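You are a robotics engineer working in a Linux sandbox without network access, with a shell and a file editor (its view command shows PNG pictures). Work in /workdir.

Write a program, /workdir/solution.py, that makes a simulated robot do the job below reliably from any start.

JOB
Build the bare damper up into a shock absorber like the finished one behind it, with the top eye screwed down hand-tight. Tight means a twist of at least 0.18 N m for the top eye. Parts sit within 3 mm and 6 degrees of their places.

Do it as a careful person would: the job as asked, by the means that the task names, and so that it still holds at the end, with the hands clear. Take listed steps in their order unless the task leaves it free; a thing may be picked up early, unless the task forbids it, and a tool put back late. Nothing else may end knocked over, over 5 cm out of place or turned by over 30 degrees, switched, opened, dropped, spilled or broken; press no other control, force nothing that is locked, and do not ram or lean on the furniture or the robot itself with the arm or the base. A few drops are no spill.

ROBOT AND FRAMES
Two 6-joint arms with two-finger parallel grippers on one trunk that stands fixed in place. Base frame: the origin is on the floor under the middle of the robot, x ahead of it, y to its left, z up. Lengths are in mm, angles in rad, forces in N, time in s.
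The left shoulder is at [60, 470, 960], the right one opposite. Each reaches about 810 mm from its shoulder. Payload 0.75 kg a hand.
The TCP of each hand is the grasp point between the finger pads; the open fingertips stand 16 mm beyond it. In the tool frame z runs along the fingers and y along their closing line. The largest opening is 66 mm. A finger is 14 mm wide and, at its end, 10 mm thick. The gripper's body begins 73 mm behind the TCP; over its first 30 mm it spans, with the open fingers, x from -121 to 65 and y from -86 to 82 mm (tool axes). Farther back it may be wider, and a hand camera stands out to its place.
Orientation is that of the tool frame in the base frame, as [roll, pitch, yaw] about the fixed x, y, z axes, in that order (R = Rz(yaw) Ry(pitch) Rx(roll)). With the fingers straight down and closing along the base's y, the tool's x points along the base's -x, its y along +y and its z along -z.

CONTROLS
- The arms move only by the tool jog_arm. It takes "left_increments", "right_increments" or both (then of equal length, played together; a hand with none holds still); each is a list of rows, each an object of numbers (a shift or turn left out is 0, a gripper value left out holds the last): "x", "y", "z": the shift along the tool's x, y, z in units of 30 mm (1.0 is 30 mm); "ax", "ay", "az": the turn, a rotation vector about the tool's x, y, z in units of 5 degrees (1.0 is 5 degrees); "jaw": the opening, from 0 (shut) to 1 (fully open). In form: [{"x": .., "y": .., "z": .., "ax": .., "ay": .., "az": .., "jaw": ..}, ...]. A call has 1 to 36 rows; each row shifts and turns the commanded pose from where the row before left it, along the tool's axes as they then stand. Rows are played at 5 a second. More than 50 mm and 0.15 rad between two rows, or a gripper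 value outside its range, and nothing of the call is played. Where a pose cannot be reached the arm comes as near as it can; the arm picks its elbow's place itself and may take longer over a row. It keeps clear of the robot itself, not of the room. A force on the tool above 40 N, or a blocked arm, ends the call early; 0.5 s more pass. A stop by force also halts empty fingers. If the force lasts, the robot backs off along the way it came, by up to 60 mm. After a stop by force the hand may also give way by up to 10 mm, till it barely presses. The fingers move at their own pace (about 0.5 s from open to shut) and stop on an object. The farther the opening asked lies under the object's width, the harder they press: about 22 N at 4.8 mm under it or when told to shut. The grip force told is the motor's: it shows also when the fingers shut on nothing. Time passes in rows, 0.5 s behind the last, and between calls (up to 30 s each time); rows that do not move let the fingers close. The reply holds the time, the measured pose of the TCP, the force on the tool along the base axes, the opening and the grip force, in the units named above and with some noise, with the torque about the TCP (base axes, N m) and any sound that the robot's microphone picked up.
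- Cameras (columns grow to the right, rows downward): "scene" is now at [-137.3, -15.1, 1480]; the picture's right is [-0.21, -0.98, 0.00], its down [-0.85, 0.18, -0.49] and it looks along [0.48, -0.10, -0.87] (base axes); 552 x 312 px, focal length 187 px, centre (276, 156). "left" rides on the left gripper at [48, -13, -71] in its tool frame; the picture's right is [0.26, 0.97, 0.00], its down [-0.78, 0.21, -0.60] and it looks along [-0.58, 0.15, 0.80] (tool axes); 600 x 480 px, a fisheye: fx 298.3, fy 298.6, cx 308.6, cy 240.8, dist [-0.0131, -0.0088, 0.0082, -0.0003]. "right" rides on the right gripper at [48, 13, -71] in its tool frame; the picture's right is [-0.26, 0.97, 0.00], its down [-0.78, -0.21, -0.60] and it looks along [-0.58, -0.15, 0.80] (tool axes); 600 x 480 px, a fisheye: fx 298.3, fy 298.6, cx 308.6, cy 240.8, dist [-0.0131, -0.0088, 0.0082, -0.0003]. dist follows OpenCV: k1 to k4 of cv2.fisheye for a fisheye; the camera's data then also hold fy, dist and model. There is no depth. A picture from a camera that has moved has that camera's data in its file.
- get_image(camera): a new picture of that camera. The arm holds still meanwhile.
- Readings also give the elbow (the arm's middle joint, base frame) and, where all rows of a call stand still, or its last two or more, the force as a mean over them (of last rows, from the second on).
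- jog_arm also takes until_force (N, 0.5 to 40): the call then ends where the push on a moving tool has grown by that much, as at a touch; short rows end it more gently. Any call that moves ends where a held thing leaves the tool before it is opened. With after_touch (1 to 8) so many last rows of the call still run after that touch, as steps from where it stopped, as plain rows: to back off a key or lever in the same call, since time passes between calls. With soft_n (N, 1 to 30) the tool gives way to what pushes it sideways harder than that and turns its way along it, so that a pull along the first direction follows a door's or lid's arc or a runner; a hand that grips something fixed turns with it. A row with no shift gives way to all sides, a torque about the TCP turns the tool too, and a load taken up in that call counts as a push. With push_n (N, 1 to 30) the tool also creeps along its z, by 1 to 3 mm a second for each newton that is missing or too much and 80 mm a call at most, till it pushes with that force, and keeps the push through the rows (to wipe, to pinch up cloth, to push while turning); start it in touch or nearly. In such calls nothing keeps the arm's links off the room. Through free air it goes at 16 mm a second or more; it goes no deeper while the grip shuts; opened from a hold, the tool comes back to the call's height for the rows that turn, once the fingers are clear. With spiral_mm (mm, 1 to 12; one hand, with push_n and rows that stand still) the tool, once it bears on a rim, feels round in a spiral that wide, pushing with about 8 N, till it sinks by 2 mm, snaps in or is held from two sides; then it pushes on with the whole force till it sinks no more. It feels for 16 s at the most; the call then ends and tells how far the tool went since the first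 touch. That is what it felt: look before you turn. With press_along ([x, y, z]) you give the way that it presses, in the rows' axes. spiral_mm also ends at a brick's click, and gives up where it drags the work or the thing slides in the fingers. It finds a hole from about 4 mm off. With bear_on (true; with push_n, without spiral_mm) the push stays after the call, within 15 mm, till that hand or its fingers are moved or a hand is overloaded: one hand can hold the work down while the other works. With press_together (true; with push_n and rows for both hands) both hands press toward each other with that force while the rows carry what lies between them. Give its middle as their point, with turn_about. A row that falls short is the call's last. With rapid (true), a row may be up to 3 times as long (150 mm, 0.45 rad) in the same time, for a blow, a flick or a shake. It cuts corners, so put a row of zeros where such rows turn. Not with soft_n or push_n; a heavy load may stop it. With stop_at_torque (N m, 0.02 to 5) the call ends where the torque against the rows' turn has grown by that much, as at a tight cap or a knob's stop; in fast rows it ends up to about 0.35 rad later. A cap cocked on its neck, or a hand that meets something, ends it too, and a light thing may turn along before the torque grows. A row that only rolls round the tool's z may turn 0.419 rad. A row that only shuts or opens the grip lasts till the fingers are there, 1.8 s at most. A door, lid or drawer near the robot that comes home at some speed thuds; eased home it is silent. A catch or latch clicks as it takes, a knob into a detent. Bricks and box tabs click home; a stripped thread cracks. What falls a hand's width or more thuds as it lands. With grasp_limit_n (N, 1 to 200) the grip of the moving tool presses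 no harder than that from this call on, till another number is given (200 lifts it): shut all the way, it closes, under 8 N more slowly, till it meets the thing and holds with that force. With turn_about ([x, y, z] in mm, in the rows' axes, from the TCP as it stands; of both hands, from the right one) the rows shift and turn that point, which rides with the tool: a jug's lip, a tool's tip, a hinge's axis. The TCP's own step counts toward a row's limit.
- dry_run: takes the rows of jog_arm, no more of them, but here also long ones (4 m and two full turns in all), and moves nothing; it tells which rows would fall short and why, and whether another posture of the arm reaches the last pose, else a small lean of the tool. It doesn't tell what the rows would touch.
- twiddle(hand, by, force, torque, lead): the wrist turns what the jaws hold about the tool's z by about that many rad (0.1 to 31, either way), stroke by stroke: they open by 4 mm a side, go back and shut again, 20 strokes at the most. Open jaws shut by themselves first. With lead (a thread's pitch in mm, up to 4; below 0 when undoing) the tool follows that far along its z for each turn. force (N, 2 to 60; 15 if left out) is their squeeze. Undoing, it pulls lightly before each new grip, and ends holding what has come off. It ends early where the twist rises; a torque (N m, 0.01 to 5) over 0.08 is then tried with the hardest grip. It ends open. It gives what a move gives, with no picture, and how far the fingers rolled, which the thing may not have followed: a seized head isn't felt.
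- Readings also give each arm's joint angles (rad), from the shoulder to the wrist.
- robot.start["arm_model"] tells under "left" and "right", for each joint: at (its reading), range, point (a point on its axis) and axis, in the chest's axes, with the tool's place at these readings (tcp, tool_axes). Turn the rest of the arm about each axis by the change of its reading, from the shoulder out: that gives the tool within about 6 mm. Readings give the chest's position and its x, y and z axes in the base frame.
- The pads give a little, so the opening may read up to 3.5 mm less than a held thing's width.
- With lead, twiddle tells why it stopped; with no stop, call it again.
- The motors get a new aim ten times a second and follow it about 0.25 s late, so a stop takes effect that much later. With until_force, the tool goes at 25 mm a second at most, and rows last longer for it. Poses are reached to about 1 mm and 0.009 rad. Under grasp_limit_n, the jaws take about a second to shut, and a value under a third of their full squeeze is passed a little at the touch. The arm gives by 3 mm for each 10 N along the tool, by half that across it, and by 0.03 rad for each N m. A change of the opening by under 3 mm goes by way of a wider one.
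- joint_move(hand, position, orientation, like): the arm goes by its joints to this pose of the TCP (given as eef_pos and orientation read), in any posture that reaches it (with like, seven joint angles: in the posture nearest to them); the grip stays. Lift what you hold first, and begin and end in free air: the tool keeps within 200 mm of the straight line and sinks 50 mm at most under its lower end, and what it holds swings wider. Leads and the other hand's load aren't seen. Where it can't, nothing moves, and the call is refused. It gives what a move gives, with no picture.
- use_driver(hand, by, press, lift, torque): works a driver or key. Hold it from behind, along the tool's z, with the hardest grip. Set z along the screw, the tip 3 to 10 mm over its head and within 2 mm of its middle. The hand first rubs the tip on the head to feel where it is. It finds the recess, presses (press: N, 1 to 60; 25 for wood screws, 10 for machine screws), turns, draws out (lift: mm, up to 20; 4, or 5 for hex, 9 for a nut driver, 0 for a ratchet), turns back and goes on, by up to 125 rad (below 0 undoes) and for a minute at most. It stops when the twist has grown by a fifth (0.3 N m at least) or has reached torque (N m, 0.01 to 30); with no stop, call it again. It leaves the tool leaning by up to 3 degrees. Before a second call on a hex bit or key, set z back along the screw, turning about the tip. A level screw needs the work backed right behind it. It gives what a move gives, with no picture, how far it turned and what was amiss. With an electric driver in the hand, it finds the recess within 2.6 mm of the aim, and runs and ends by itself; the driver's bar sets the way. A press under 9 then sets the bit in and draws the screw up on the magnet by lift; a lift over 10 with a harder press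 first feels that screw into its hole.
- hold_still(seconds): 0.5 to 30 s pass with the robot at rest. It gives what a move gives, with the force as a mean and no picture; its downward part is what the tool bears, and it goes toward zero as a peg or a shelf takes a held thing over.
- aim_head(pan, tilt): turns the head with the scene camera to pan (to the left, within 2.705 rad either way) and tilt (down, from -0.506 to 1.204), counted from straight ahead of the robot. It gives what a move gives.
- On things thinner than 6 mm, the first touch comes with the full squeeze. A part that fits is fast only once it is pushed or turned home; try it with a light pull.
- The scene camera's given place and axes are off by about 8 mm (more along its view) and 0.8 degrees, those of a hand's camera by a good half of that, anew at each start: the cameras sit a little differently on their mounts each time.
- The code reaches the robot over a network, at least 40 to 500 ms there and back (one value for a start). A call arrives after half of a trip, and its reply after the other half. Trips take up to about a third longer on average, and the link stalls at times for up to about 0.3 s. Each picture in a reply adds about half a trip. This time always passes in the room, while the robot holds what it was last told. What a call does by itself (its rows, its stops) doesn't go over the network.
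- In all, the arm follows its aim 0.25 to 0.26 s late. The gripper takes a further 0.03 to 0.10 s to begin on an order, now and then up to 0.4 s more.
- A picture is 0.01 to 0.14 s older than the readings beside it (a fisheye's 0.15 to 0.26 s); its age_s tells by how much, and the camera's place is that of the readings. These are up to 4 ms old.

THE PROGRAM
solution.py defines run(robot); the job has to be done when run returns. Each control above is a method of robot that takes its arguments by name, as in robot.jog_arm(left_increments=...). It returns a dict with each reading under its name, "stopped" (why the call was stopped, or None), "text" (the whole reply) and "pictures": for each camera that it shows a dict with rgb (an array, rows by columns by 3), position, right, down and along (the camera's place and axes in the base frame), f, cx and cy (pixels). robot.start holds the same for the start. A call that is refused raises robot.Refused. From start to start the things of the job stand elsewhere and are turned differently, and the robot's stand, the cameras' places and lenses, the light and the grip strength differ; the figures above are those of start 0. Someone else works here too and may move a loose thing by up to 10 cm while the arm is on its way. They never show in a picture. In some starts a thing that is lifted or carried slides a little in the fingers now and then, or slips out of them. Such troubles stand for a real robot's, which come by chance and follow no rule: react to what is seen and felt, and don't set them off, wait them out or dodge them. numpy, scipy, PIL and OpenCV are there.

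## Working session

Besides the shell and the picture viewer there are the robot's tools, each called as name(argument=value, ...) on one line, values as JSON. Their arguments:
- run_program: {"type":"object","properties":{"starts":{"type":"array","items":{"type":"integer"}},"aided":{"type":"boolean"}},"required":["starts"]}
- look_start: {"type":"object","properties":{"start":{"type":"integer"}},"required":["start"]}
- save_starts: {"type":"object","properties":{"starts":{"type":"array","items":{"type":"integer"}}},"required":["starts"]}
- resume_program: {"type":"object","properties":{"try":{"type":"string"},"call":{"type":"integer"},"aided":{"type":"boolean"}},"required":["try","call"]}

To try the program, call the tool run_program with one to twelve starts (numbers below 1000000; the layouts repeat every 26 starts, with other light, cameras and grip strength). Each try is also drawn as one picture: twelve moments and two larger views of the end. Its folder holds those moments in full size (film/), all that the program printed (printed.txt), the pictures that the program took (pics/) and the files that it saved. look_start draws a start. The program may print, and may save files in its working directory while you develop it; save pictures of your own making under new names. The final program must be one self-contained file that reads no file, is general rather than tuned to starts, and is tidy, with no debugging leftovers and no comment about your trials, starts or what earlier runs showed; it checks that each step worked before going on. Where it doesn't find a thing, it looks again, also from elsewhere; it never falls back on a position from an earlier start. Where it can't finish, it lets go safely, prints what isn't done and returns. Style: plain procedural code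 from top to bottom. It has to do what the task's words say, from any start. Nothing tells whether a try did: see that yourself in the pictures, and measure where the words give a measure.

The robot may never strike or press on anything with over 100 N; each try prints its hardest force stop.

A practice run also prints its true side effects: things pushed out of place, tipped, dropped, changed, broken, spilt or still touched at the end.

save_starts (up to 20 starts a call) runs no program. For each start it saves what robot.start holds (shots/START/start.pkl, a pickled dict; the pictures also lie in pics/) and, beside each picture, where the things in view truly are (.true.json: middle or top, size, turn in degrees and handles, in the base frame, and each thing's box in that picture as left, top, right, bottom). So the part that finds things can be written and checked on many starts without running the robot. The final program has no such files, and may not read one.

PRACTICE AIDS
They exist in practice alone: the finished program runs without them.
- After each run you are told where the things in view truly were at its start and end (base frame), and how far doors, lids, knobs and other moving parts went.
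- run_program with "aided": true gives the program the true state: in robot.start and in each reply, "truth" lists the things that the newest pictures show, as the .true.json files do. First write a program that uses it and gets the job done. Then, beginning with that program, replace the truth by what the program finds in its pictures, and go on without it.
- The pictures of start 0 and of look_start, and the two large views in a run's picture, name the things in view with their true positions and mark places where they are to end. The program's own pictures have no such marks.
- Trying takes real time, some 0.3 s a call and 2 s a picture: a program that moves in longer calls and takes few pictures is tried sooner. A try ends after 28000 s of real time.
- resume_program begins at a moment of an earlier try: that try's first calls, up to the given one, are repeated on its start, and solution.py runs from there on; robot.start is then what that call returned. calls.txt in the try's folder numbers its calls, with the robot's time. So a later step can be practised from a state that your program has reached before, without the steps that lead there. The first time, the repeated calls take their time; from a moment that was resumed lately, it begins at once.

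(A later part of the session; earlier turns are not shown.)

View /workdir/runs/039_start138/film.png

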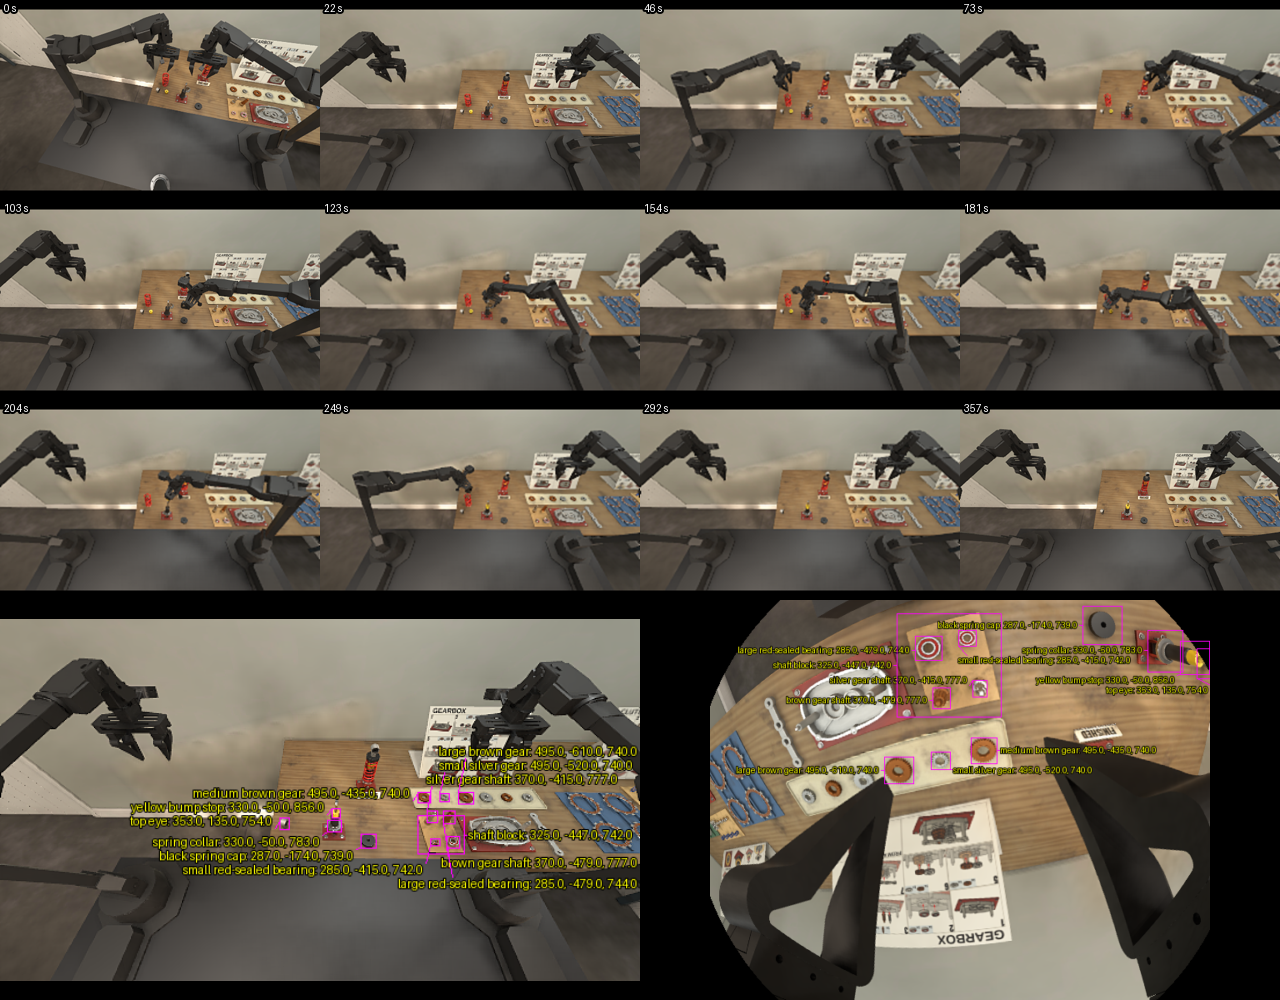

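View /workdir/runs/039_start140/film.png

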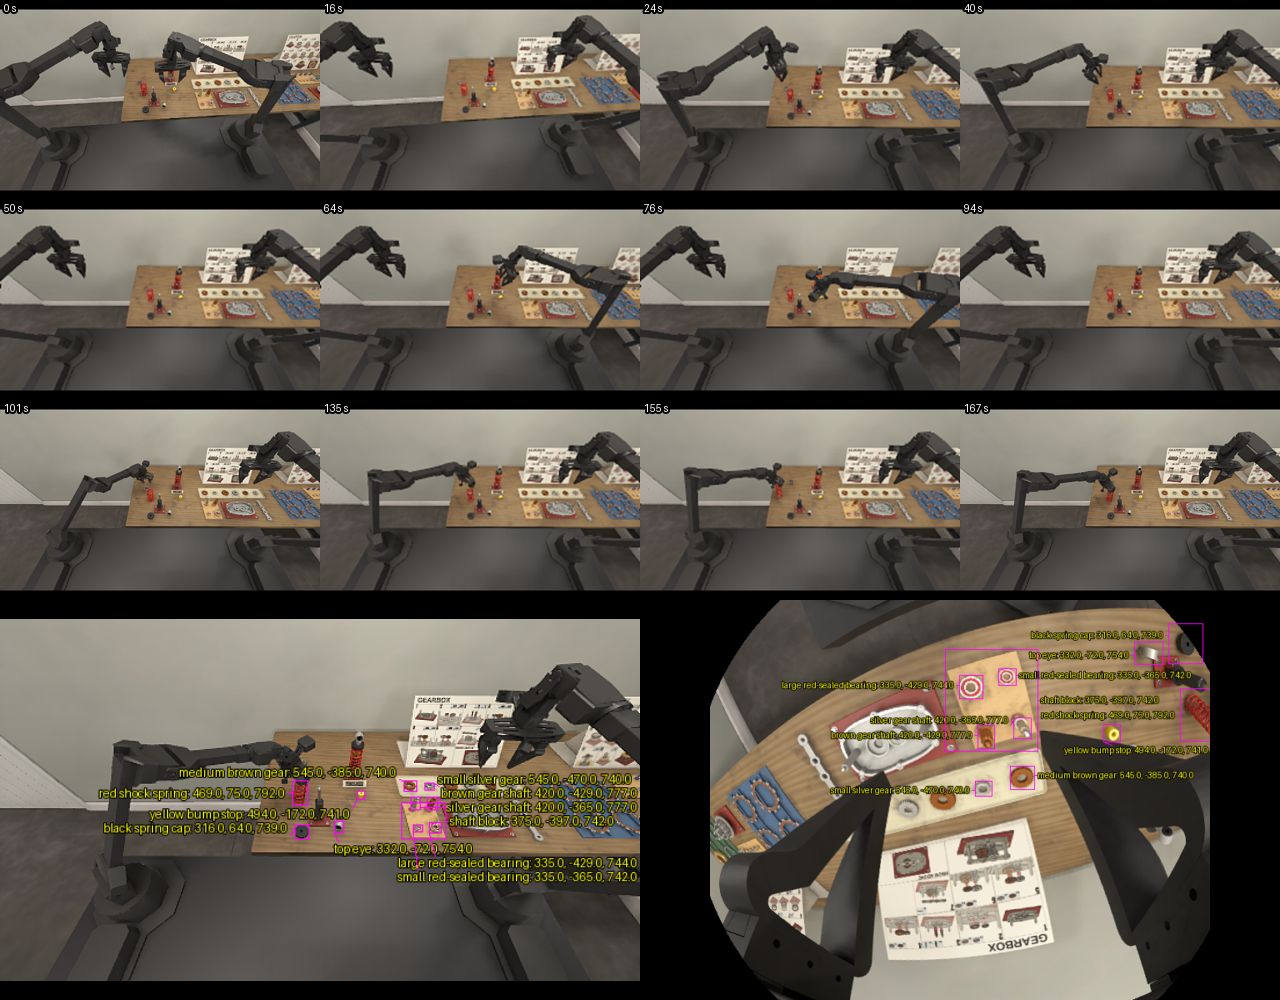

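```bash
cd /workdir; cut -c1-260 runs/039_start140/calls.txt; ls runs/039_start140/pics | grep png | tr '\n' ' '
```

```text
1 7.8 s jog_arm
2 8.6 s jog_arm
3 9.3 s joint_move
4 15.8 s jog_arm
5 16.5 s joint_move
6 17.6 s aim_head
7 17.7 s get_image
8 23.7 s jog_arm
9 23.8 s get_image
10 32.2 s jog_arm
11 32.3 s get_image
12 39.5 s jog_arm
13 39.5 s get_image
14 45.0 s jog_arm
15 45.0 s get_image
16 50.4 s jog_arm
17 55.8 s jog_arm
18 55.9 s get_image
19 63.7 s jog_arm
20 63.8 s get_image
21 70.6 s jog_arm
22 70.7 s get_image
23 75.9 s jog_arm
24 75.9 s get_image
25 88.8 s get_image
26 94.1 s jog_arm
27 101.1 s jog_arm
28 101.1 s get_image
29 101.3 s get_image
30 105.2 s jog_arm
31 105.3 s get_image
32 110.3 s jog_arm
33 110.4 s get_image
34 135.5 s jog_arm
35 135.5 s get_image
36 139.2 s jog_arm
37 139.2 s get_image
38 142.3 s jog_arm
39 143.7 s jog_arm
40 144.9 s jog_arm
41 147.9 s jog_arm
42 148.0 s get_image
43 150.8 s jog_arm
44 155.4 s jog_arm
45 158.8 s jog_arm
46 158.9 s get_image
47 162.2 s jog_arm
48 166.8 s jog_arm
000_left.png 000_right.png 000_scene.png 009_scene.png 012_left.png 015_left.png 018_left.png 021_left.png 026_right.png 029_right.png 032_right.png 035_right.png 036_scene.png 041_scene.png 042_left.png 044_left.png 047_left.png 050_left.png 052_left.png 058_left.png 063_left.png 
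```

```bash
cd /workdir; sed -n 420,900p solution.py
```

```text
FINGER_HULLS = (np.vstack([FINGER_CORNERS, [[-25, 24, -51], [21, 5, -40]]]),
                np.array([[22, 3, -38], [28, 3, -48], [28, 26, -48], [21, 26, -36], [-26, 5, -55], [-26, 26, -55],
                          [26, 3, -68], [26, 28, -68], [-23, 5, -74], [-23, 28, -74]]))


def drawn_mount(hand):
    """The camera's pose on the tool as the robot tells it."""
    along = unit(np.array([-0.5768, -0.1528 * SIDE[hand], 0.8025]))
    right = unit(np.cross(along, Z))
    return pose((48, 13 * SIDE[hand], -71), np.column_stack([right, np.cross(along, right), along]))


def on_fingers(points, opening):
    return [(points + opening / 2 * Y) * [1, side, 1] for side in (-1, 1)]


def clear_of_fingers(view, mount, opening):
    """1 where the picture shows the room, 0 on the fingers and outside the lens."""
    free = np.zeros(view["rgb"].shape[:2], np.uint8)
    cv2.circle(free, (int(view["cx"]), int(view["cy"])), 305, 1, -1)
    for hull in FINGER_HULLS:
        for corners in on_fingers(hull, opening):
            points = np.linspace(corners[:, None], corners[None], 7).reshape(-1, 3)
            pixels = project(view, carry(inverse(mount), points))
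            cv2.fillConvexPoly(free, cv2.convexHull(pixels.astype(np.int32)), 0)
    return cv2.erode(free, np.ones((7, 7)), borderValue=0).astype(np.float32)


def take_picture(camera):
    view = dict(now.robot.get_image(camera=camera)["pictures"][camera], screens=[])
    view["soft"] = cv2.GaussianBlur(16 * np.sqrt(view["rgb"].astype(np.float32) + 8), (0, 0), 0.6)
    view["free"] = np.ones(view["rgb"].shape[:2], np.float32)
    view["pose"] = pose(view["position"], np.column_stack([view["right"], view["down"], view["along"]]))
    return view


def measure_mount(hand, view):
    """Find from the edges of the open fingers how the camera sits on the tool."""
    edges = []
    for tip, heel, back, knuckle in on_fingers(FINGER_CORNERS, 66):
        for start, end, first, last in ((tip, heel, .15, .85), (heel, back, .03, .9), (tip, knuckle, .05, .75)):
            edges += line(start + first * (end - start), start + last * (end - start))
    view = dict(view, pose=drawn_mount(hand))
    about_camera = pose(view["pose"][:3, 3])
    shifts = ((0, 0, 0), (4, 0, -4), (-4, 0, 4), (0, 5, 0), (0, -5, 0), (4, 0, 4), (-4, 0, -4))
    guesses = [about_camera @ pose(shift) for shift in shifts]
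    found, score, _ = best_fit([view], placed(inverse(about_camera), edges), guesses,
                               np.diag([4, 4, 4, 0.004, 0.004, 0.004]), (10, 6, 4, 2.5, 1.5, 1, 0.8))
    if score > now.mount_score[hand]:
        now.mount[hand], now.mount_score[hand] = about_camera @ inverse(found) @ view["pose"], score


def look(hand):
    """A picture from the hand's camera, with the camera's true pose as far as it is known."""
    view = take_picture(hand)
    if now.mount_score[hand] < 0.8 and opening(hand) > 64:
        measure_mount(hand, view)
    view.update(hand=hand, joints=read_joints(hand), free=clear_of_fingers(view, now.mount[hand], opening(hand)))
    view["pose"] = tool_pose(hand) @ now.mount[hand]
    return view


# ---------------------------------------------------------------- measuring the arms against the damper

def misfit(hand, sighting, errors):
    """The twist between the damper and where a sighting puts it, if the arm has these errors."""
    seen = tool_pose(hand, sighting["joints"], errors) @ sighting["damper"]
    return twist_of(inverse(now.damper) @ seen)


def misfit_slopes(hand, sighting):
    errors = now.errors[hand]
    here = misfit(hand, sighting, errors)
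    return np.array([misfit(hand, sighting, errors + 1e-4 * step) - here for step in np.diag(ARM_DOUBT)]).T / 1e-4


def play_in(slopes):
    """The covariance that play and reading steps of the joints add to a single sighting."""
    joints = slopes[:, :6] * 0.0012 / ARM_DOUBT[:6]
    return joints @ joints.T + np.diag([0.3, 0.3, 0.3, 0.0015, 0.0015, 0.0015]) ** 2


def calibrate(hand):
    """Solve for the arm's errors from all its sightings; the newest counts most."""
    for _ in range(3):
        information, pull = np.eye(len(ARM_DOUBT)), -now.errors[hand] / ARM_DOUBT
        for sighting in now.sightings[hand]:
            slopes = misfit_slopes(hand, sighting)
            age = 1 if sighting is now.sightings[hand][-1] else 3
            weighted = slopes.T @ np.linalg.inv(sighting["doubt"] + age * play_in(slopes))
            information += weighted @ slopes
            pull -= weighted @ misfit(hand, sighting, now.errors[hand])
        now.errors[hand] = now.errors[hand] + ARM_DOUBT * np.linalg.solve(information, pull)
    now.doubt[hand] = np.linalg.inv(information)


def first_guesses(view, headings):
    """Poses of the damper to start from while the arm may be degrees off."""
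    eye = view["pose"][:3, 3]
    spot = search([view], PROBES["damper"], now.damper[:3, 3], 120, 1)[0][0][:3, 3]
    swing = turn(np.cross(unit(now.damper[:3, 3] - eye), unit(spot - eye)))
    middle = pose(eye + unit(spot - eye) * np.linalg.norm(now.damper[:3, 3] - eye), swing @ now.damper[:3, :3])
    return [middle @ pose(axes=turn(heading * Z)) for heading in headings]


def sight_damper(view):
    """Fit the damper in a hand's picture and let that improve the arm's calibration. True if it was seen."""
    hand = view["hand"]
    sighting = {"joints": view["joints"], "damper": inverse(tool_pose(hand, view["joints"])) @ now.damper}
    slopes = misfit_slopes(hand, sighting)
    spread = np.linalg.cholesky(slopes @ now.doubt[hand] @ slopes.T + 9 * play_in(slopes))
    shape = DAMPER + [piece for name, frame in now.fitted.items() for piece in placed(frame, SHAPES[name])]
    first_of_all = not any(now.sightings.values())
    if now.sightings[hand]:
        guesses = [now.damper]
    else:
        guesses = first_guesses(view, np.arange(-1.4, 1.6, 0.26) if first_of_all else (-0.12, 0, 0.12))
    if len(now.sightings[hand]) < 3:
        found, score, information = best_fit([view], shape, guesses, spread, (10, 8, 6, 4, 3, 2, 1.5, 1, 0.8))
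    else:
        found, score, information = fit([view], shape, now.damper, spread, (4, 2.5, 1.5, 1, 0.8))
    if score < (0.55 if len(now.sightings[hand]) < 3 else 0.4):
        return False
    if first_of_all:
        now.damper = pose(now.damper[:3, 3], turn(bearing(found[:, 0]) * Z))
    sighting["damper"] = now.mount[hand] @ inverse(view["pose"]) @ found
    sighting["doubt"] = spread @ np.linalg.inv(information + 0.05 * np.eye(6)) @ spread.T
    now.sightings[hand].append(sighting)
    calibrate(hand)
    view["pose"] = now.damper @ inverse(found) @ view["pose"]
    return True


# ---------------------------------------------------------------- the parts and where they are

FINGER_END = (3, 0, 9)  # the middle of the pads' ends, in the tool frame
# For each part in the order of fitting: its radius and height; the height of its foot over the table once it is
# fitted (seat) and where it meets a narrow fit on its way down (gate); and for its grip the height of the
# fingertips over its foot, the point of the tool that lies on its axis, and the widths that may then be read.
PARTS = {
    "collar": SimpleNamespace(radius=25.5, height=18, seat=44, gate=116, tips=-1, pad=FINGER_END, widths=(31, 53)),
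    "bump stop": SimpleNamespace(radius=13, height=22, seat=116, gate=192, tips=5, pad=FINGER_END, widths=(20, 28)),
    "spring": SimpleNamespace(radius=24.5, height=115, seat=52, gate=137, tips=80, pad=FINGER_END, widths=(42, 51)),
    "cap": SimpleNamespace(radius=25.5, height=18, seat=161, gate=192, tips=5, pad=FINGER_END, widths=(46, 53)),
    "top eye": SimpleNamespace(radius=18, height=48, seat=185, gate=193, tips=18, pad=(0, 0, 3), widths=(16, 33)),
}
HEADINGS = {"spring": np.arange(8) * np.pi / 4, "top eye": np.arange(6) * np.pi / 6}
ON_TABLE = np.diag([3, 3, 1, 0.004, 0.004, 0.25])
DISCS = ("collar", "cap")
PART_RANGE = 340  # what lies farther from the damper belongs to other work, however much it may look like a part
# A loose part's pose is now.loose[name] @ now.rest[name]: an upright pose, and how it stands or lies on that.
STANDING = np.eye(4)


def tipped(angle, waist, height, roll=0):
    """The rest of a part tipped by angle, foot toward x, with the point at waist on its axis at this height."""
    return pose(height * Z, turn(-angle * Y)) @ pose(-waist * Z, turn(roll * Z))


UPSIDE_DOWN = tipped(np.pi, 9, 9)
CLOCK = np.arange(12) * np.pi / 6
# The rests that a part may have after a fall. With each: the headings in which it then looks different, and a
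# credit for a rest that shows more edges than the standing part, as these are harder to match by chance.
FALLEN = {
    "collar": [(UPSIDE_DOWN, (0,), -0.26)],
    "bump stop": [(tipped(np.pi / 2, 11, 13), CLOCK[:6] - np.pi / 2, 0)],
    "spring": [(tipped(np.pi / 2, 58, 24.5, roll), (CLOCK - np.pi) / 2, 0) for roll in CLOCK[::3]],
    "cap": [(UPSIDE_DOWN, (0,), 0.26), (tipped(np.pi / 2, 12, 25.5), CLOCK, 0)],
    "top eye": [(tipped(np.pi / 2, 32.5, 11, -np.pi / 2), CLOCK, 0)],
}


def lies(rest):
    return rest[2, 2] < 0.5


def ends(name):
    """Points round the foot and the top of a part."""
    return np.vstack([ring(PARTS[name].radius, height) for height in (0, PARTS[name].height)])


def pillars(without=None):
    """Everything on the table as upright cylinders: rows of x, y, radius and the height of the top."""
    things = [(now.damper, *size) for size in ((50, 10), (22, 44), (15, 116), (5, ROD_TIP))]
    things += [(now.damper, PARTS[name].radius, PARTS[name].seat + PARTS[name].height) for name in now.fitted]
    for name, frame in now.loose.items():
        if name != without:
            points = carry(now.rest[name], ends(name))
            things.append((frame, np.hypot(points[:, 0], points[:, 1]).max(), points[:, 2].max()))
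    for frame in now.finished:
        things += [(frame, 30, 235), (frame, 55, 10)]
        things += [(frame @ pose((-58, y, 0)), 16, 32) for y in range(-40, 41, 20)]
    return np.array([(*frame[:2, 3], radius, frame[2, 3] + top) for frame, radius, top in things])


def room_at(place, without=None):
    """How far the nearest thing's side is from this place on the table."""
    things = pillars(without)
    return (np.linalg.norm(things[:, :2] - place[:2], axis=1) - things[:, 2]).min()


def screens(without=None):
    """The solids that may hide a part from a camera."""
    return [solid for x, y, radius, top in pillars(without) if top > TABLE + 40
            for solid in placed(pose((x, y, 0)), post(radius, TABLE, top, "core"))]


def in_sight(view, frame, name):
    """The share of the part's outline that the view would show if it were at frame."""
    points = carry(frame, ends(name))
    free = sample(view["free"], project(view, carry(inverse(view["pose"]), points)))
    return (free * ~hidden(screens(name), points, view["pose"][:3, 3])).mean()


def fit_part(name, views, frame, rest, headings=(0,)):
    """Fit a part near frame in the views that show it best. Gives the corrected frame and how well it fits."""
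    def merit(view):
        return in_sight(view, frame @ rest, name) / np.linalg.norm(view["pose"][:3, 3] - frame[:3, 3])

    views = [dict(view, screens=screens(name)) for view in sorted(views, key=merit)[-2:]]
    distance = np.linalg.norm(views[-1]["pose"][:3, 3] - frame[:3, 3])
    widths = (8, 5, 3, 2, 1.5, 1, 0.8) if distance < 220 else (3, 2, 1.5, 1, 0.8)
    guesses = [frame @ pose(axes=turn(heading * Z)) for heading in headings]
    found, score, _ = best_fit(views, placed(rest, SHAPES[name]), guesses, ON_TABLE, widths)
    return pose(found[:3, 3], turn(bearing(found[:, 0]) * Z)), score - 0.04 * max(abs(found[2, 3] - TABLE) - 2.5, 0)


def candidates(name, views, centre, span, may_lie):
    """Where the part's colours show: (frame, how well they fit, its rest there, the headings to try)."""
    found = [(*hit, STANDING, HEADINGS.get(name, (0,))) for hit in search(views, PROBES[name], centre, span, 6)]
    if may_lie:
        for frame, colour in search(views, LYING_PROBES.get(name, PROBES[name]), centre, span, 2):
            found += [(frame, colour + credit, rest, headings) for rest, headings, credit in FALLEN[name]]
    return sorted(found, key=lambda candidate: -candidate[1])


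def best_match(name, views, centre, span, may_lie=True, least=0.9):
    """The likeliest find of a part within span of centre, or None: (frame, rest, the parts it was mistaken for)."""
    best = None
    for frame, colour, rest, headings in candidates(name, views, centre, span, may_lie):
        rivals = [other for other, at in now.loose.items()
                  if other != name and np.linalg.norm(at[:2, 3] - frame[:2, 3]) < 25]
        in_range = np.linalg.norm(frame[:3, 3] - now.damper[:3, 3]) < PART_RANGE
        if in_range and colour > 0.3 and colour / 2 + 0.85 > least and (rivals or room_at(frame[:3, 3], name) > 0):
            found, score = fit_part(name, views, frame, rest, headings)
            if score > 0.45 and colour / 2 + score > least:
                if all(score > fit_part(other, views, now.loose[other], now.rest[other])[1] for other in rivals):
                    best, least = (pose([*found[:2, 3], TABLE], found[:3, :3]), rest, rivals), colour / 2 + score
    return best


def forget(name):
    now.last_seen[name] = now.loose.pop(name)[:3, 3]


def locate(name, views, centre, span, **options):
    """Find a part within span of centre and note its pose. True if the views show it."""
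    match = best_match(name, views, centre, span, **options)
    if match:
        now.loose[name], now.rest[name], mistaken = match
        for other in mistaken:
            forget(other)
    return bool(match)


# ---------------------------------------------------------------- keeping the hand clear

def box_points(xs, ys, zs):
    ticks = [np.linspace(low, high, int(abs(high - low) / 13) + 2) for low, high in (xs, ys, zs)]
    return np.stack(np.meshgrid(*ticks), -1).reshape(-1, 3)


FINGER_BULK = np.vstack([box_points((-4, 10), (0, 9), (3, 16)), box_points((-10, 17), (0, 18), (-20, -10)),
                         box_points((-22, 30), (3, 27), (-71, -35))])
HAND_BULK = np.vstack([box_points((-14, 22), (-77, 77), (-84, -71)), box_points((-28, 28), (-77, 77), (-96, -85)),
                       box_points((-37, -24), (-15, 15), (-90, -82)), box_points((-106, -24), (-24, 24), (-135, -91)),
                       box_points((-117, -107), (-24, 24), (-120, -104)),
                       box_points((-37, 22), (-37, 37), (-220, -103))])
CAMERA_BULK = np.vstack([box_points((28, 45), (6, 20), (-88, -78)), box_points((46, 66), (0, 25), (-90, -66))])
FOREARM_RADIUS = 25


def forearm(hand, joints):
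    """Points on the line from the elbow to the wrist."""
    foot, links = arm_ends(hand, now.errors[hand])[0], chain(joints + now.errors[hand][:6])
    return carry(foot, np.linspace(links[2][:3, 3], links[3][:3, 3], 15))


def bulk(hand, gap):
    return np.vstack([*on_fingers(FINGER_BULK, gap), HAND_BULK, CAMERA_BULK * [1, SIDE[hand], 1]])


def clearance(points, things):
    """The least distance of these points from the cylinders and from the robot's deck."""
    aside = np.linalg.norm(points[:, None, :2] - things[:, :2], axis=2) - things[:, 2]
    above = points[:, 2:] - things[:, 3]
    return min(np.maximum(aside, above).min(), np.maximum(points[:, 0] - DECK_EDGE, points[:, 2] - DECK_TOP).min())


def within_reach(hand, tool):
    """The pose, drawn in toward the shoulder as far as the arm needs."""
    inward = unit((shoulder(hand) - tool[:3, 3]) * [1, 1, 0])
    for distance in range(0, 400, 5):
        joints = joints_for(hand, pose(distance * inward) @ tool)
        if joints[1] < JOINT_HIGH[1] and min(joints[2], joints[2] + now.errors[hand][2]) > JOINT_LOW[2]:
            break
    return pose(distance * inward) @ tool


def leaned(hand, tool, pivot):
    """The pose, leaned outward about pivot by up to 4 degrees where the arm would be all but straight."""
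    axis = np.cross(unit((pivot - shoulder(hand)) * [1, 1, 0]), Z)
    for lean in np.linspace(0, 0.07, 15):
        result = pose(pivot, turn(lean * axis)) @ pose(-pivot) @ tool
        if joints_for(hand, result)[2] + min(now.errors[hand][2], 0) > 0.45:
            break
    return result


# ---------------------------------------------------------------- moving

# How far the command must be ahead of each joint to turn it backward or forward, against friction and weight.
LEADS = np.array([[-0.0055, -0.036, -0.016, -0.003, -0.003, -0.005], [0.0055, -0.01, -0.001, 0.003, 0.003, 0.005]])
SAG = LEADS.mean(0)


def opening(hand):
    return now.reading[hand + "_gripper_width"]


def holds(hand, name):
    low, high = PARTS[name].widths
    return low < opening(hand) < high


def held_frame(hand):
    return tool_pose(hand) @ now.held.pose


def row(twist=np.zeros(6)):
    values = np.r_[twist[:3] / 30, np.degrees(twist[3:]) / 5]
    return dict(zip(("x", "y", "z", "ax", "ay", "az"), map(float, values)))


def jog(hand, rows, **options):
    """Play rows. True if they all ran; if not, the robot's command starts anew from where the arm is."""
    for first in range(0, len(rows), 36):
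        now.reading = now.robot.jog_arm(**{hand + "_increments": rows[first:first + 36]}, **options)
        ran = not now.reading["stopped"] and not any("out of reach" in key for key in now.reading)
        if not ran:
            now.command[hand], now.adrift[hand] = read_joints(hand), True
        if now.held and not holds(hand, now.held.name):
            name, now.last_seen[now.held.name], now.held = now.held.name, held_frame(hand)[:3, 3], None
            raise Lost(name, hand)
        if not ran:
            return False
    return True


def anchor(hand):
    """Rows only shift the robot's command, so after a stop or a push it is set outright, in free air."""
    tool = pose(shoulder(hand)) @ chain(now.command[hand])[-1]
    try:
        now.reading = now.robot.joint_move(hand=hand, position=tool[:3, 3].tolist(),
                                           orientation=Rotation.from_matrix(tool[:3, :3]).as_euler("xyz").tolist(),
                                           like=list(now.reading[hand + "_joint angles"]))
        now.adrift[hand] = False
    except now.robot.Refused as refusal:
        print("The command is left as it stands:", refusal)


def follow(hand, postures, pace, gap=None, **options):
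    """Command the arm through these joint postures, by at most pace mm a row; near the end set the fingers to gap."""
    frames = [chain(now.command[hand])[-1]]
    for start, end in zip([now.command[hand], *postures], postures):
        length = np.linalg.norm(chain(end)[-1][:3, 3] - chain(start)[-1][:3, 3])
        swing = np.abs(end - start)[:5].sum() + abs(end[5] - start[5])
        count = int(max(length / pace, swing / 0.14)) + 1
        frames += [chain(joints)[-1] for joints in np.linspace(start, end, count + 1)[1:]]
    rows = [row(twist_of(inverse(start) @ end)) for start, end in zip(frames, frames[1:])] + [row()]
    if gap is not None:
        rows[-4:][0]["jaw"] = min(gap / 66, 1.0)
    now.command[hand] = postures[-1]
    return jog(hand, rows, **options)


def straight(hand, start, end):
    """Joint postures along the straight way between two poses."""
    swing = twist_of(inverse(start) @ end)[3:]
    count = int(np.linalg.norm(end[:3, 3] - start[:3, 3]) / 20) + 1
    return [joints_for(hand, within_reach(hand, pose(start[:3, 3] + share * (end[:3, 3] - start[:3, 3]),
                                                     start[:3, :3] @ turn(share * swing))))
            for share in np.linspace(0, 1, count + 1)[1:]]


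def glide(hand, target, pace=5, free=True, **options):
    """Go straight to a pose nearby.

    The joints stick, so each is commanded ahead by the lead that it needed when it last turned that way freely.
    """
    leads, start = now.leads[hand], read_joints(hand)
    lead, stuck_at, way, postures = now.command[hand] - start, start, np.zeros(6, int), []
    for joints in straight(hand, tool_pose(hand), target):
        moving = np.abs(joints - stuck_at) > 0.0025
        way = np.where(moving, joints > stuck_at, way)
        lead, last_lead = np.where(moving, leads[way, range(6)], lead), lead
        postures += [stuck_at + lead] * bool(np.abs(lead - last_lead).max() > 0.005) + [joints + lead]
        stuck_at = np.where(moving, joints, stuck_at)
    at_rest = np.r_[joints[0] + leads[:, 0].mean(), postures[-1][1:]]
    ran = follow(hand, postures + [at_rest], pace, **options)
    if ran and free and not now.adrift[hand]:
        usual, telling = LEADS[way, range(6)], (joints - start) * (2 * way - 1) > [0.004] + [0.012] * 5
        needed = np.clip(postures[-1] - read_joints(hand), usual - 0.012, usual + 0.012)
        leads[way, range(6)] += telling * 0.5 * (needed - leads[way, range(6)])
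    return ran


def upward(hand, tool, height):
    """Joint postures from a pose straight up. The wrist stays as it is where it cannot keep the tool's lean."""
    postures = [joints_for(hand, within_reach(hand, tool))]
    for joints in straight(hand, tool, raised(tool, height)):
        if not JOINT_LOW[4] < joints[4] < JOINT_HIGH[4] or np.abs(joints - postures[-1])[3:].max() > 0.5:
            joints[3:] = postures[-1][3:]
        postures.append(joints)
    return postures


def route(hand, goal):
    """Joint postures that lead up, across over everything, and down to goal."""
    start, things, points = tool_pose(hand), pillars(), bulk(hand, 66)[::2]
    if now.held:
        points = np.vstack([points, carry(now.held.pose, ends(now.held.name))])
    best = (-np.inf, None)
    for level in range(int(TABLE) + 145, 1150, 25):
        rise = upward(hand, start, max(level - start[2, 3], 0))[1:]
        fall = upward(hand, goal, max(level - goal[2, 3], 20))[::-1]
        swept = [carry(tool_pose(hand, joints), points) for joints in np.linspace(rise[-1], fall[0], 16)]
        room = min(min(clearance(cloud, things), cloud[:, 2].min() - TABLE) for cloud in swept)
        if room > best[0]:
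            best = (room, rise + fall)
        if room > 30:
            break
    return [joints + SAG for joints in best[1]]


def travel(hand, goal, gap=None):
    """Bring the hand to goal from above, with the other hand parked."""
    for other in SIDE:
        if other != hand:
            park(other)
    now.parked[hand] = False
    for tries_left in (2, 1, 0):
        if follow(hand, route(hand, goal), 25 if now.held else 35, gap):
            break
        if not tries_left or now.reading["stopped"] and not now.held:
            raise Blocked(hand)
    if now.adrift[hand]:
        anchor(hand)


def come_down(hand, target, **options):
    """Glide down to a pose, and see that nothing holds the hand up."""
    glide(hand, target, **options)
    if tool_pose(hand)[2, 3] > target[2, 3] + 8:
        raise Blocked(hand)


def rest_pose(hand):
    """High up in front of the hand's own shoulder."""
    return pose(shoulder(hand) + [270, 40 * SIDE[hand], 140], leaning(0, 0))


def park(hand):
    if not now.parked[hand]:
        now.parked[hand] = any(follow(hand, route(hand, rest_pose(hand)), 40, 66) for _ in range(3))


def set_fingers(hand, gap):
    jog(hand, [dict(row(), jaw=min(gap / 66, 1.0)), row()])
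```

```bash
cd /workdir; sed -n 900,1330p solution.py
```

```text
def viewpoint(hand, target, slant, distance, swing=0.0):
    """A free pose from which the hand's camera sees target, looking down at slant from the vertical."""
    heading = bearing(target - shoulder(hand))
    options = []
    for extra in (0, 0.4, -0.4, 0.8, -0.8, 1.3, -1.3):
        for lift in (0, 40, 80, 140):
            for tilt in (slant - 0.3, slant - 0.5, 0):
                eye = target - distance * leaning(slant, heading + swing + extra)[:, 2] + lift * Z
                axes = leaning(tilt, heading + swing + extra)
                tool = within_reach(hand, pose(eye - axes @ now.mount[hand][:3, 3], axes))
                room = clearance(carry(tool, bulk(hand, 66)), pillars())
                blind = hidden(screens(), target[None], eye).any() and room_at(target) > 0
                trouble = 20 * max(0.05 - slack(hand, tool), 0) + max(35 - room, 0) / 5 + blind
                options.append((trouble + abs(extra) / 2 + lift / 150 + abs(slant - 0.3 - tilt), tool))
                if options[-1][0] < 0.01:
                    return tool
    return min(options, key=lambda option: option[0])[1]


# ---------------------------------------------------------------- choosing a grip

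TILTS = np.radians([0, 12, 22, 32, 40])
ALL_ROUND = np.radians(np.arange(0, 360, 12))
WORK_AREA = 320  # farther from the damper other things may stand, so the hand rather stays high there
IMPOSSIBLE = 1000  # the awkwardness of a pose that is out of reach or not clear of the things


def holding_pose(name, place, tilt, heading):
    """The tool pose that holds a part which stands at place."""
    axes = leaning(tilt, heading)
    pad, lowest = axes @ PARTS[name].pad, axes @ [8, 0, 15.7]
    return pose(place - [pad[0], pad[1], lowest[2]] + PARTS[name].tips * Z, axes)


def grip_gap(name):
    """How wide the fingers open around a part."""
    return min(PARTS[name].widths[1] + 20, 66)


def awkwardness(hand, tool, rise, gap, things):
    """How bad a pose is that the hand comes down to from rise above it; one where it was held up before is bad."""
    leeway = min(slack(hand, tool), slack(hand, raised(tool, rise)))
    if leeway < -0.05:
        return 2 * IMPOSSIBLE
    points, joints = carry(tool, bulk(hand, gap)), joints_for(hand, tool)
    room = min(clearance(points, things), clearance(forearm(hand, joints), things) - FOREARM_RADIUS,
               carry(tool, np.vstack([HAND_BULK, CAMERA_BULK]))[:, 2].min() - TABLE)
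    strayed = (np.linalg.norm(points[:, :2] - now.damper[:2, 3], axis=1) * (points[:, 2] < TABLE + 105)).max()
    stretch = max(0.95 - joints_for(hand, raised(tool, rise))[2], 0)
    bumps = sum(np.linalg.norm(bump[:2, 3] - tool[:2, 3]) < 30 and np.trace(bump[:3, :3].T @ tool[:3, :3]) > 2.6
                for bump in now.bumps)
    return (IMPOSSIBLE * (leeway < 0 or room < 3) + (max(22 - room, 0) / 7) ** 2 + 6 * max(0.25 - leeway, 0)
            + 4 * stretch + max(strayed - WORK_AREA, 0) / 20 + 0.5 * abs(joints[3]) + 0.15 * abs(joints[5])
            + 30 * bumps)


def least_awkward(hand, tools, rise, gap, things):
    return min(((awkwardness(hand, tool, rise, gap, things), tool) for tool in tools), key=lambda pair: pair[0])


def pick_pose(hand, name, frame, tilt):
    """The best way for this hand to take a part at frame with this tilt, as (awkwardness, tool pose)."""
    def best_of(headings):
        tools = [holding_pose(name, frame[:3, 3], tilt, bearing(frame[:, 0]) + heading) for heading in headings]
        return least_awkward(hand, tools, 45, grip_gap(name), pillars(name))

    if name != "top eye":
        return best_of(ALL_ROUND)
    on_flats, on_rounds = best_of((0, np.pi)), best_of((np.pi / 2, -np.pi / 2))
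    return on_flats if on_flats[0] < on_rounds[0] + 0.7 else (on_rounds[0] + 0.7, on_rounds[1])


def hover_pose(hand, name, tilt):
    """The best way for this hand to hold a part over the rod with this tilt, as (awkwardness, tool pose)."""
    place = now.damper[:3, 3] + (ROD_TIP + 20) * Z
    outward = bearing(place - shoulder(hand))
    tools = [holding_pose(name, place, tilt, outward + swing) for swing in (0, 0.4, -0.4, 0.8, -0.8, 1.3, -1.3)]
    drop = ROD_TIP + 20 - max(PARTS[name].seat, ROD_TIP - 90 - PARTS[name].tips)
    cost, tool = least_awkward(hand, [raised(tool, -drop) for tool in tools], drop, grip_gap(name),
                               pillars(name)[4 + len(now.fitted):])
    return cost, raised(tool, drop)


def setting_pose(hand, name, grip, rest, frames):
    """The best way to leave a part, held at grip, with this rest in one of these frames: (awkwardness, tool pose)."""
    things = pillars(name)
    free = [frame for frame in frames if clearance(carry(frame @ rest, ends(name)), things) > 8]
    return least_awkward(hand, [frame @ rest @ inverse(grip) for frame in free or frames], 45, grip_gap(name), things)


def cheapest(plans):
    return min(plans, key=lambda plan: plan.cost)


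def fitting_plan(name):
    """The best hand, tilt and tool pose for taking a standing part and putting it on with the same grip."""
    plans = []
    for hand in SIDE:
        for tilt in TILTS:
            taking, tool = pick_pose(hand, name, now.loose[name], tilt)
            cost = taking + hover_pose(hand, name, tilt)[0] + 2 * tilt + 0.3 * now.parked[hand]
            plans.append(SimpleNamespace(cost=cost, hand=hand, tilt=tilt, tool=tool))
    return cheapest(plans)


def lying_grips(name, leans, skews=(0,)):
    """Tool poses across a lying part, counted from its frame; the tips lean toward its foot, either way round."""
    ways = [leaning(side * lean, skew + (side < 0) * np.pi) for lean in leans for skew in skews for side in (1, -1)]
    height = max(carry(now.rest[name], PARTS[name].height / 2 * Z)[2], 11)
    return [pose(height * Z - axes @ FINGER_END, axes) for axes in ways]


def moving_plans(name, starts, grips, rest, frames):
    """For a part lying at each of starts, the best hand and grip for leaving it with this rest in one of frames."""
    things = pillars(name)
    ways = [(hand, grip, setting_pose(hand, name, inverse(grip) @ now.rest[name], rest, frames)[0])
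            for hand in SIDE for grip in grips]
    return [cheapest(SimpleNamespace(cost=awkwardness(hand, start @ grip, 45, grip_gap(name), things) + leaving,
                                     hand=hand, start=start, tool=start @ grip) for hand, grip, leaving in ways)
            for start in starts]


# ---------------------------------------------------------------- looking over the table

def begin(robot):
    now.robot, now.reading = robot, robot.start
    now.command = {hand: read_joints(hand) + SAG for hand in SIDE}
    now.adrift = {hand: True for hand in SIDE}
    now.leads = {hand: LEADS.copy() for hand in SIDE}
    now.parked = {hand: False for hand in SIDE}
    now.errors = {hand: np.zeros(len(ARM_DOUBT)) for hand in SIDE}
    now.doubt = {hand: np.eye(len(ARM_DOUBT)) for hand in SIDE}
    now.mount = {hand: drawn_mount(hand) for hand in SIDE}
    now.mount_score = {hand: 0.0 for hand in SIDE}
    now.sightings = {hand: [] for hand in SIDE}
    now.damper, now.held, now.finished = None, None, []
    now.loose, now.rest, now.fitted, now.last_seen, now.stood = {}, {}, {}, {}, {}
    now.bumps, now.red_spots = [], []


def find_damper():
    """Find the damper and the finished shock roughly, with the head camera."""
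    for hand in SIDE:
        now.parked[hand] = follow(hand, straight(hand, tool_pose(hand), rest_pose(hand)), 40, 66)
        anchor(hand)
    for pan, tilt in ((0, 0.9), (0.3, 1.0), (-0.3, 0.8)):
        now.reading = now.robot.aim_head(pan=pan, tilt=tilt)
        view = take_picture("scene")
        damper, score = search([view], PROBES["damper"], np.array([420, 0]), 330, 1)[0]
        if score > 1.2:
            now.damper = damper
            now.finished = [search([view], PROBES["finished"], damper[:3, 3], 420, 1)[0][0]]
            return
    raise Unfinished("the damper is not to be seen")


def find_finished(views):
    for frame, score in search(views, PROBES["finished"], now.damper[:3, 3], 420, 4):
        if score > 0.9 and np.linalg.norm(frame[:3, 3] - now.damper[:3, 3]) > 100:
            shape = DAMPER + [piece for name in ("collar", "cap")
                              for piece in placed(pose(PARTS[name].seat * Z), SHAPES[name])]
            guesses = [frame @ pose((x, y, 0), now.damper[:3, :3]) for x in (-10, 10) for y in (-10, 10)]
            found, score, _ = best_fit(views, shape + post(24, 52, 167, "core"), guesses, 2 * ON_TABLE,
                                       (5, 3, 2, 1.5, 1, 0.8))
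            now.finished = [pose(found[:3, 3], now.damper[:3, :3])]
            return


def measure_arm(hand):
    """Look at the damper from several sides, which calibrates the arm. Gives the views."""
    views = []
    for slant, distance, swing in ((0.4, 410, 0), (0.66, 340, 0.7), (0.66, 340, -0.7), (0.7, 270, 0),
                                   (0.3, 440, 0.3), (0.55, 330, -0.3), (0.5, 300, 0.4)):
        travel(hand, viewpoint(hand, now.damper[:3, 3] + 60 * Z, slant, distance, swing), 66)
        view = look(hand)
        if sight_damper(view):
            views.append(view)
        if len(views) == 4:
            return views
    raise Unfinished(f"the {hand} camera does not find the damper")


def survey():
    """Calibrate both arms and find the parts in the same pictures."""
    find_damper()
    views = measure_arm("left") + measure_arm("right")
    find_finished(views)
    for name in ("spring", "bump stop", "cap", "collar", "top eye"):
        locate(name, views, now.damper[:3, 3], PART_RANGE, may_lie=False)


# ---------------------------------------------------------------- taking a part

def find_again(name):
    """Look for a part around where it was last seen and then all over, from several places and with both hands."""
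    middle = now.damper[:3, 3]
    last = np.r_[now.last_seen.get(name, middle)[:2], TABLE]
    views = []
    for place, slant, distance, swing, span in ((last, 0.4, 330, 0, 150), (last, 0.55, 330, 0.9, 220),
                                                (middle, 0.5, 400, -0.9, PART_RANGE)):
        for hand in sorted(SIDE, key=lambda hand: np.linalg.norm(place - shoulder(hand))):
            travel(hand, viewpoint(hand, place, slant, distance, swing), 66)
            views.append(look(hand))
            sight_damper(views[-1])
            if locate(name, views, place, span):
                return
    if not locate(name, views, middle, PART_RANGE, least=0.6):
        raise Unfinished(f"the {name} is not to be seen")


def look_closely(hand, name):
    """Correct the pose of a loose part from just above it. False if it, or one beside it, is not as it was."""
    view, before = look(hand), dict(now.loose)
    for other, frame in before.items():
        rest, near = now.rest[other], np.linalg.norm(frame[:2, 3] - before[name][:2, 3]) < 150
        if other == name or near and in_sight(view, frame @ rest, other) > 0.9:
            headings = HEADINGS[other] if other == "spring" and not lies(rest) else (0,)
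            found, score = fit_part(other, [view], frame, rest, headings)
            doubted = other == name and (score < 0.55 or name in DISCS)
            match = doubted and best_match(name, [view], frame[:3, 3], 45)
            if match and abs(match[1][2, 2] - rest[2, 2]) > 0.1:
                now.loose[name], now.rest[name] = match[:2]
                return False
            if score < (0.42 if other == name else 0.25):
                forget(other)
            elif other == name:
                now.loose[name] = found
    return len(now.loose) == len(before)


def spring_has_moved(wanted):
    """Whether the head camera shows the spring, which is tall enough to meet the hand, at a new place.

    If so it is forgotten. The picture is coarse, so each such place counts only once.
    """
    if wanted == "spring" or "spring" not in now.loose:
        return False
    view, place = take_picture("scene"), now.loose["spring"][:3, 3]
    least = max(search([view], PROBES["spring"], place, 15, 1)[0][1] + 0.3, 0.8)
    for frame, colour in search([view], PROBES["spring"], place, 130, 3):
        spot = frame[:3, 3]
        new = all(np.linalg.norm(spot - old) > 25 for old in now.red_spots)
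        if colour > least and new and room_at(spot, "spring") > 0:
            now.red_spots.append(spot)
            forget("spring")
            return True
    return False


def pick(hand, name, planned):
    """Grip a loose part in about the planned tool pose. True if the hand then holds it."""
    part, expected = PARTS[name], now.loose[name]
    on_table, round_about = expected[2, 3] < TABLE + 20, name != "top eye" and abs(now.rest[name][2, 2]) > 0.9
    if spring_has_moved(name):
        return False
    travel(hand, raised(planned, part.height - part.tips + 45), grip_gap(name))
    if spring_has_moved(name):
        return False
    for height in (part.height - part.tips + 8, 6):
        if on_table and not look_closely(hand, name):
            return False
        frame = pose(now.loose[name][:3, 3], expected[:3, :3]) if round_about else now.loose[name]
        tool = frame @ inverse(expected) @ planned
        come_down(hand, raised(tool, height))
    come_down(hand, tool, pace=3, free=False)
    set_fingers(hand, 0)
    if not holds(hand, name):
        set_fingers(hand, grip_gap(name))
        forget(name)
        return False
    centred = inverse(tool_pose(hand)) @ now.loose.pop(name)
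    centred[1, 3] = 0
    now.held = SimpleNamespace(name=name, hand=hand, taken=centred @ now.rest[name], pose=centred @ now.rest[name])
    if on_table and not (lies(now.rest[name]) and name in now.stood):
        now.stood[name] = frame[:3, 3]
    if not on_table:
        draw_off(hand)
    return True


def all_round(place):
    return [pose(place, turn(heading * Z)) for heading in ALL_ROUND]


def put_down(rest, frames):
    """Set the held part on the table with this rest, in the handiest of these frames."""
    name, hand = now.held.name, now.held.hand
    grip = now.held.taken if name in DISCS else now.held.pose
    tool = setting_pose(hand, name, grip, rest, frames)[1]
    frame = tool @ grip @ inverse(rest)
    travel(hand, raised(tool, 35))
    if name not in DISCS:
        look_at_held(hand)
        tool = frame @ rest @ inverse(now.held.pose)
    glide(hand, raised(tool, 8))
    glide(hand, raised(tool, -2), 3, free=False)
    if np.linalg.norm((tool_pose(hand) - tool)[:3, 3]) > 20:
        raise Unfinished(f"the {name} does not get down to the table")
    now.held, now.loose[name], now.rest[name] = None, frame, rest
    set_fingers(hand, grip_gap(name))


def stand_up(name):
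    """Stand up a fallen part; where that is awkward, first lay it in a handier direction. False if no hand can."""
    raising = lying_grips(name, (0.55, 0.65, 0.8))
    turning = lying_grips(name, (-0.7, -0.35, 0, 0.35, 0.7), (-0.6, 0, 0.6) if name == "top eye" else (0,))
    for reluctance in (6, 40):
        frame, rest = now.loose[name], now.rest[name]
        spots = all_round(frame[:3, 3]) + all_round(now.stood.get(name, frame[:3, 3]))
        direct, *later = moving_plans(name, [frame] + spots, raising, STANDING, spots)
        least = min(plan.cost for plan in later)
        handy = [spot for spot, plan in zip(spots, later) if plan.cost <= least + 2]
        detour = moving_plans(name, [frame], turning, rest, handy)[0]
        if min(direct.cost, detour.cost + least) >= IMPOSSIBLE:
            return False
        plan, goal = direct, (STANDING, spots)
        if direct.cost > detour.cost + least + reluctance:
            plan, goal = detour, (rest, handy)
        if not pick(plan.hand, name, plan.tool):
            break
        put_down(*goal)
        if plan is direct:
            break
    return True


def free_frames(without=None):
    """Frames in all headings at free places of the table near the damper."""
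    places = carry(now.damper, np.array([(x, y, 0) for x in (-40, 50, 140) for y in (-180, -115, -50, 50, 115, 170)]))
    return [frame for place in places if room_at(place, without) > 65 for frame in all_round(place)[::3]]


def tip_over(name):
    """Right a fallen disc. False if no hand can.

    Near the table the hand cannot turn it all the way, so it is turned past its balance and let go as low as may be.
    """
    frame, frames = now.loose[name], free_frames(name)
    starts = all_round(frame[:3, 3]) if now.rest[name] is UPSIDE_DOWN else [frame]
    grips = lying_grips(name, (0, 0.35, 0.6, 0.7, 0.78, 0.88))
    if not frames:
        return False
    for height in (30, 44, 54):
        plan = cheapest(moving_plans(name, starts, grips, tipped(1.1, 9, height), frames))
        if plan.cost < IMPOSSIBLE:
            now.loose[name] = plan.start
            if pick(plan.hand, name, plan.tool):
                put_down(tipped(1.1, 9, height), frames)
                forget(name)
            return True
    return False


def shift_aside(name):
    """Move a part, as it stands or lies, to a free place near the damper. False if no hand can."""
    frames, rest = free_frames(), now.rest[name]
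    headings = CLOCK[::3] if name == "top eye" else ALL_ROUND[::2]
    grips = [holding_pose(name, np.zeros(3), tilt, heading) for tilt in (0, 0.4, 0.7, 0.82) for heading in headings]
    if lies(rest):
        grips = lying_grips(name, (-0.7, -0.35, 0, 0.35, 0.7), CLOCK[:6] if rest is UPSIDE_DOWN else (0,))
    if not frames:
        return False
    plan = moving_plans(name, [now.loose[name]], grips, rest, frames)[0]
    if plan.cost < IMPOSSIBLE and pick(plan.hand, name, plan.tool):
        put_down(rest, frames)
    return plan.cost < IMPOSSIBLE


def take(name):
    """Find a part and grip it upright, making room for that where needed. Gives the hand and the grip's tilt."""
    for _ in range(8):
        for other in 2 * list(PARTS):
            if other not in now.loose and other not in now.fitted:
                find_again(other)
        if name not in now.loose:
            continue
        place = now.loose[name][:3, 3]
        nearest = sorted(now.loose, key=lambda other: np.linalg.norm(now.loose[other][:3, 3] - place))
        if lies(now.rest[name]):
            possible = tip_over(name) if name in DISCS else stand_up(name)
        else:
            plan = fitting_plan(name)
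            possible = plan.cost < IMPOSSIBLE
            if possible and pick(plan.hand, name, plan.tool):
                return plan.hand, plan.tilt
        if not possible and not any(shift_aside(other) for other in nearest[:2]):
            raise Unfinished(f"no hand gets at the {name}")
    raise Unfinished(f"the fingers do not get hold of the {name}")


def look_at_held(hand):
    """Measure how the part lies in the fingers; it swings most easily about their closing line. Gives the view."""
    name, before = now.held.name, now.held.pose
    view = look(hand)
    tool, pad = view["pose"] @ inverse(now.mount[hand]), pose(PARTS[name].pad)
    pivot, to_part = (inverse(before) @ pad)[:3, 3], before[:3, :3].T
    spread = [np.r_[to_part @ shift, 0, 0, 0] for shift in np.diag([3, 0.7, 3])]
    spread += [np.r_[np.cross(pivot, to_part @ swing), to_part @ swing] for swing in np.diag([0.015, 0.06, 0.015])]
    spread += [np.r_[0, 0, 0, 0, 0, 0.15 if name == "spring" else 0.02]]
    best_merit = 0.3
    for swing in (0, 0.2, -0.2):
        guess = tool @ pad @ pose(axes=turn(swing * Y)) @ inverse(pad) @ before
        found, score, _ = fit([view], SHAPES[name], guess, np.array(spread).T, (10, 7, 5, 3, 2, 1.5, 1, 0.8))
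        merit = score - 0.5 * np.linalg.norm(twist_of(inverse(tool @ before) @ found)[3:5])
        if merit > best_merit:
            best_merit, now.held.pose = merit, inverse(tool) @ found
    view["screens"] = placed(tool @ now.held.pose, post(PARTS[name].radius + 1, 0, PARTS[name].height, "core"))
    return view


# ---------------------------------------------------------------- putting a part on

def foot_height(hand):
    return held_frame(hand)[2, 3] - TABLE


def off_axis(hand):
    return np.linalg.norm(held_frame(hand)[:2, 3] - now.damper[:2, 3])


def over_rod(hand, height, ahead=0.0):
    """The tool pose that has the held part upright on the damper's axis, its foot at this height.

    ahead shifts the part away from the wrist.
    """
    axes = held_frame(hand)[:3, :3]
    foot = now.damper[:3, 3] + height * Z + ahead * unit(np.cross(tool_pose(hand)[:3, 1], Z))
    return leaned(hand, pose(foot, turn(np.cross(axes[:, 2], Z)) @ axes) @ inverse(now.held.pose), foot)
```

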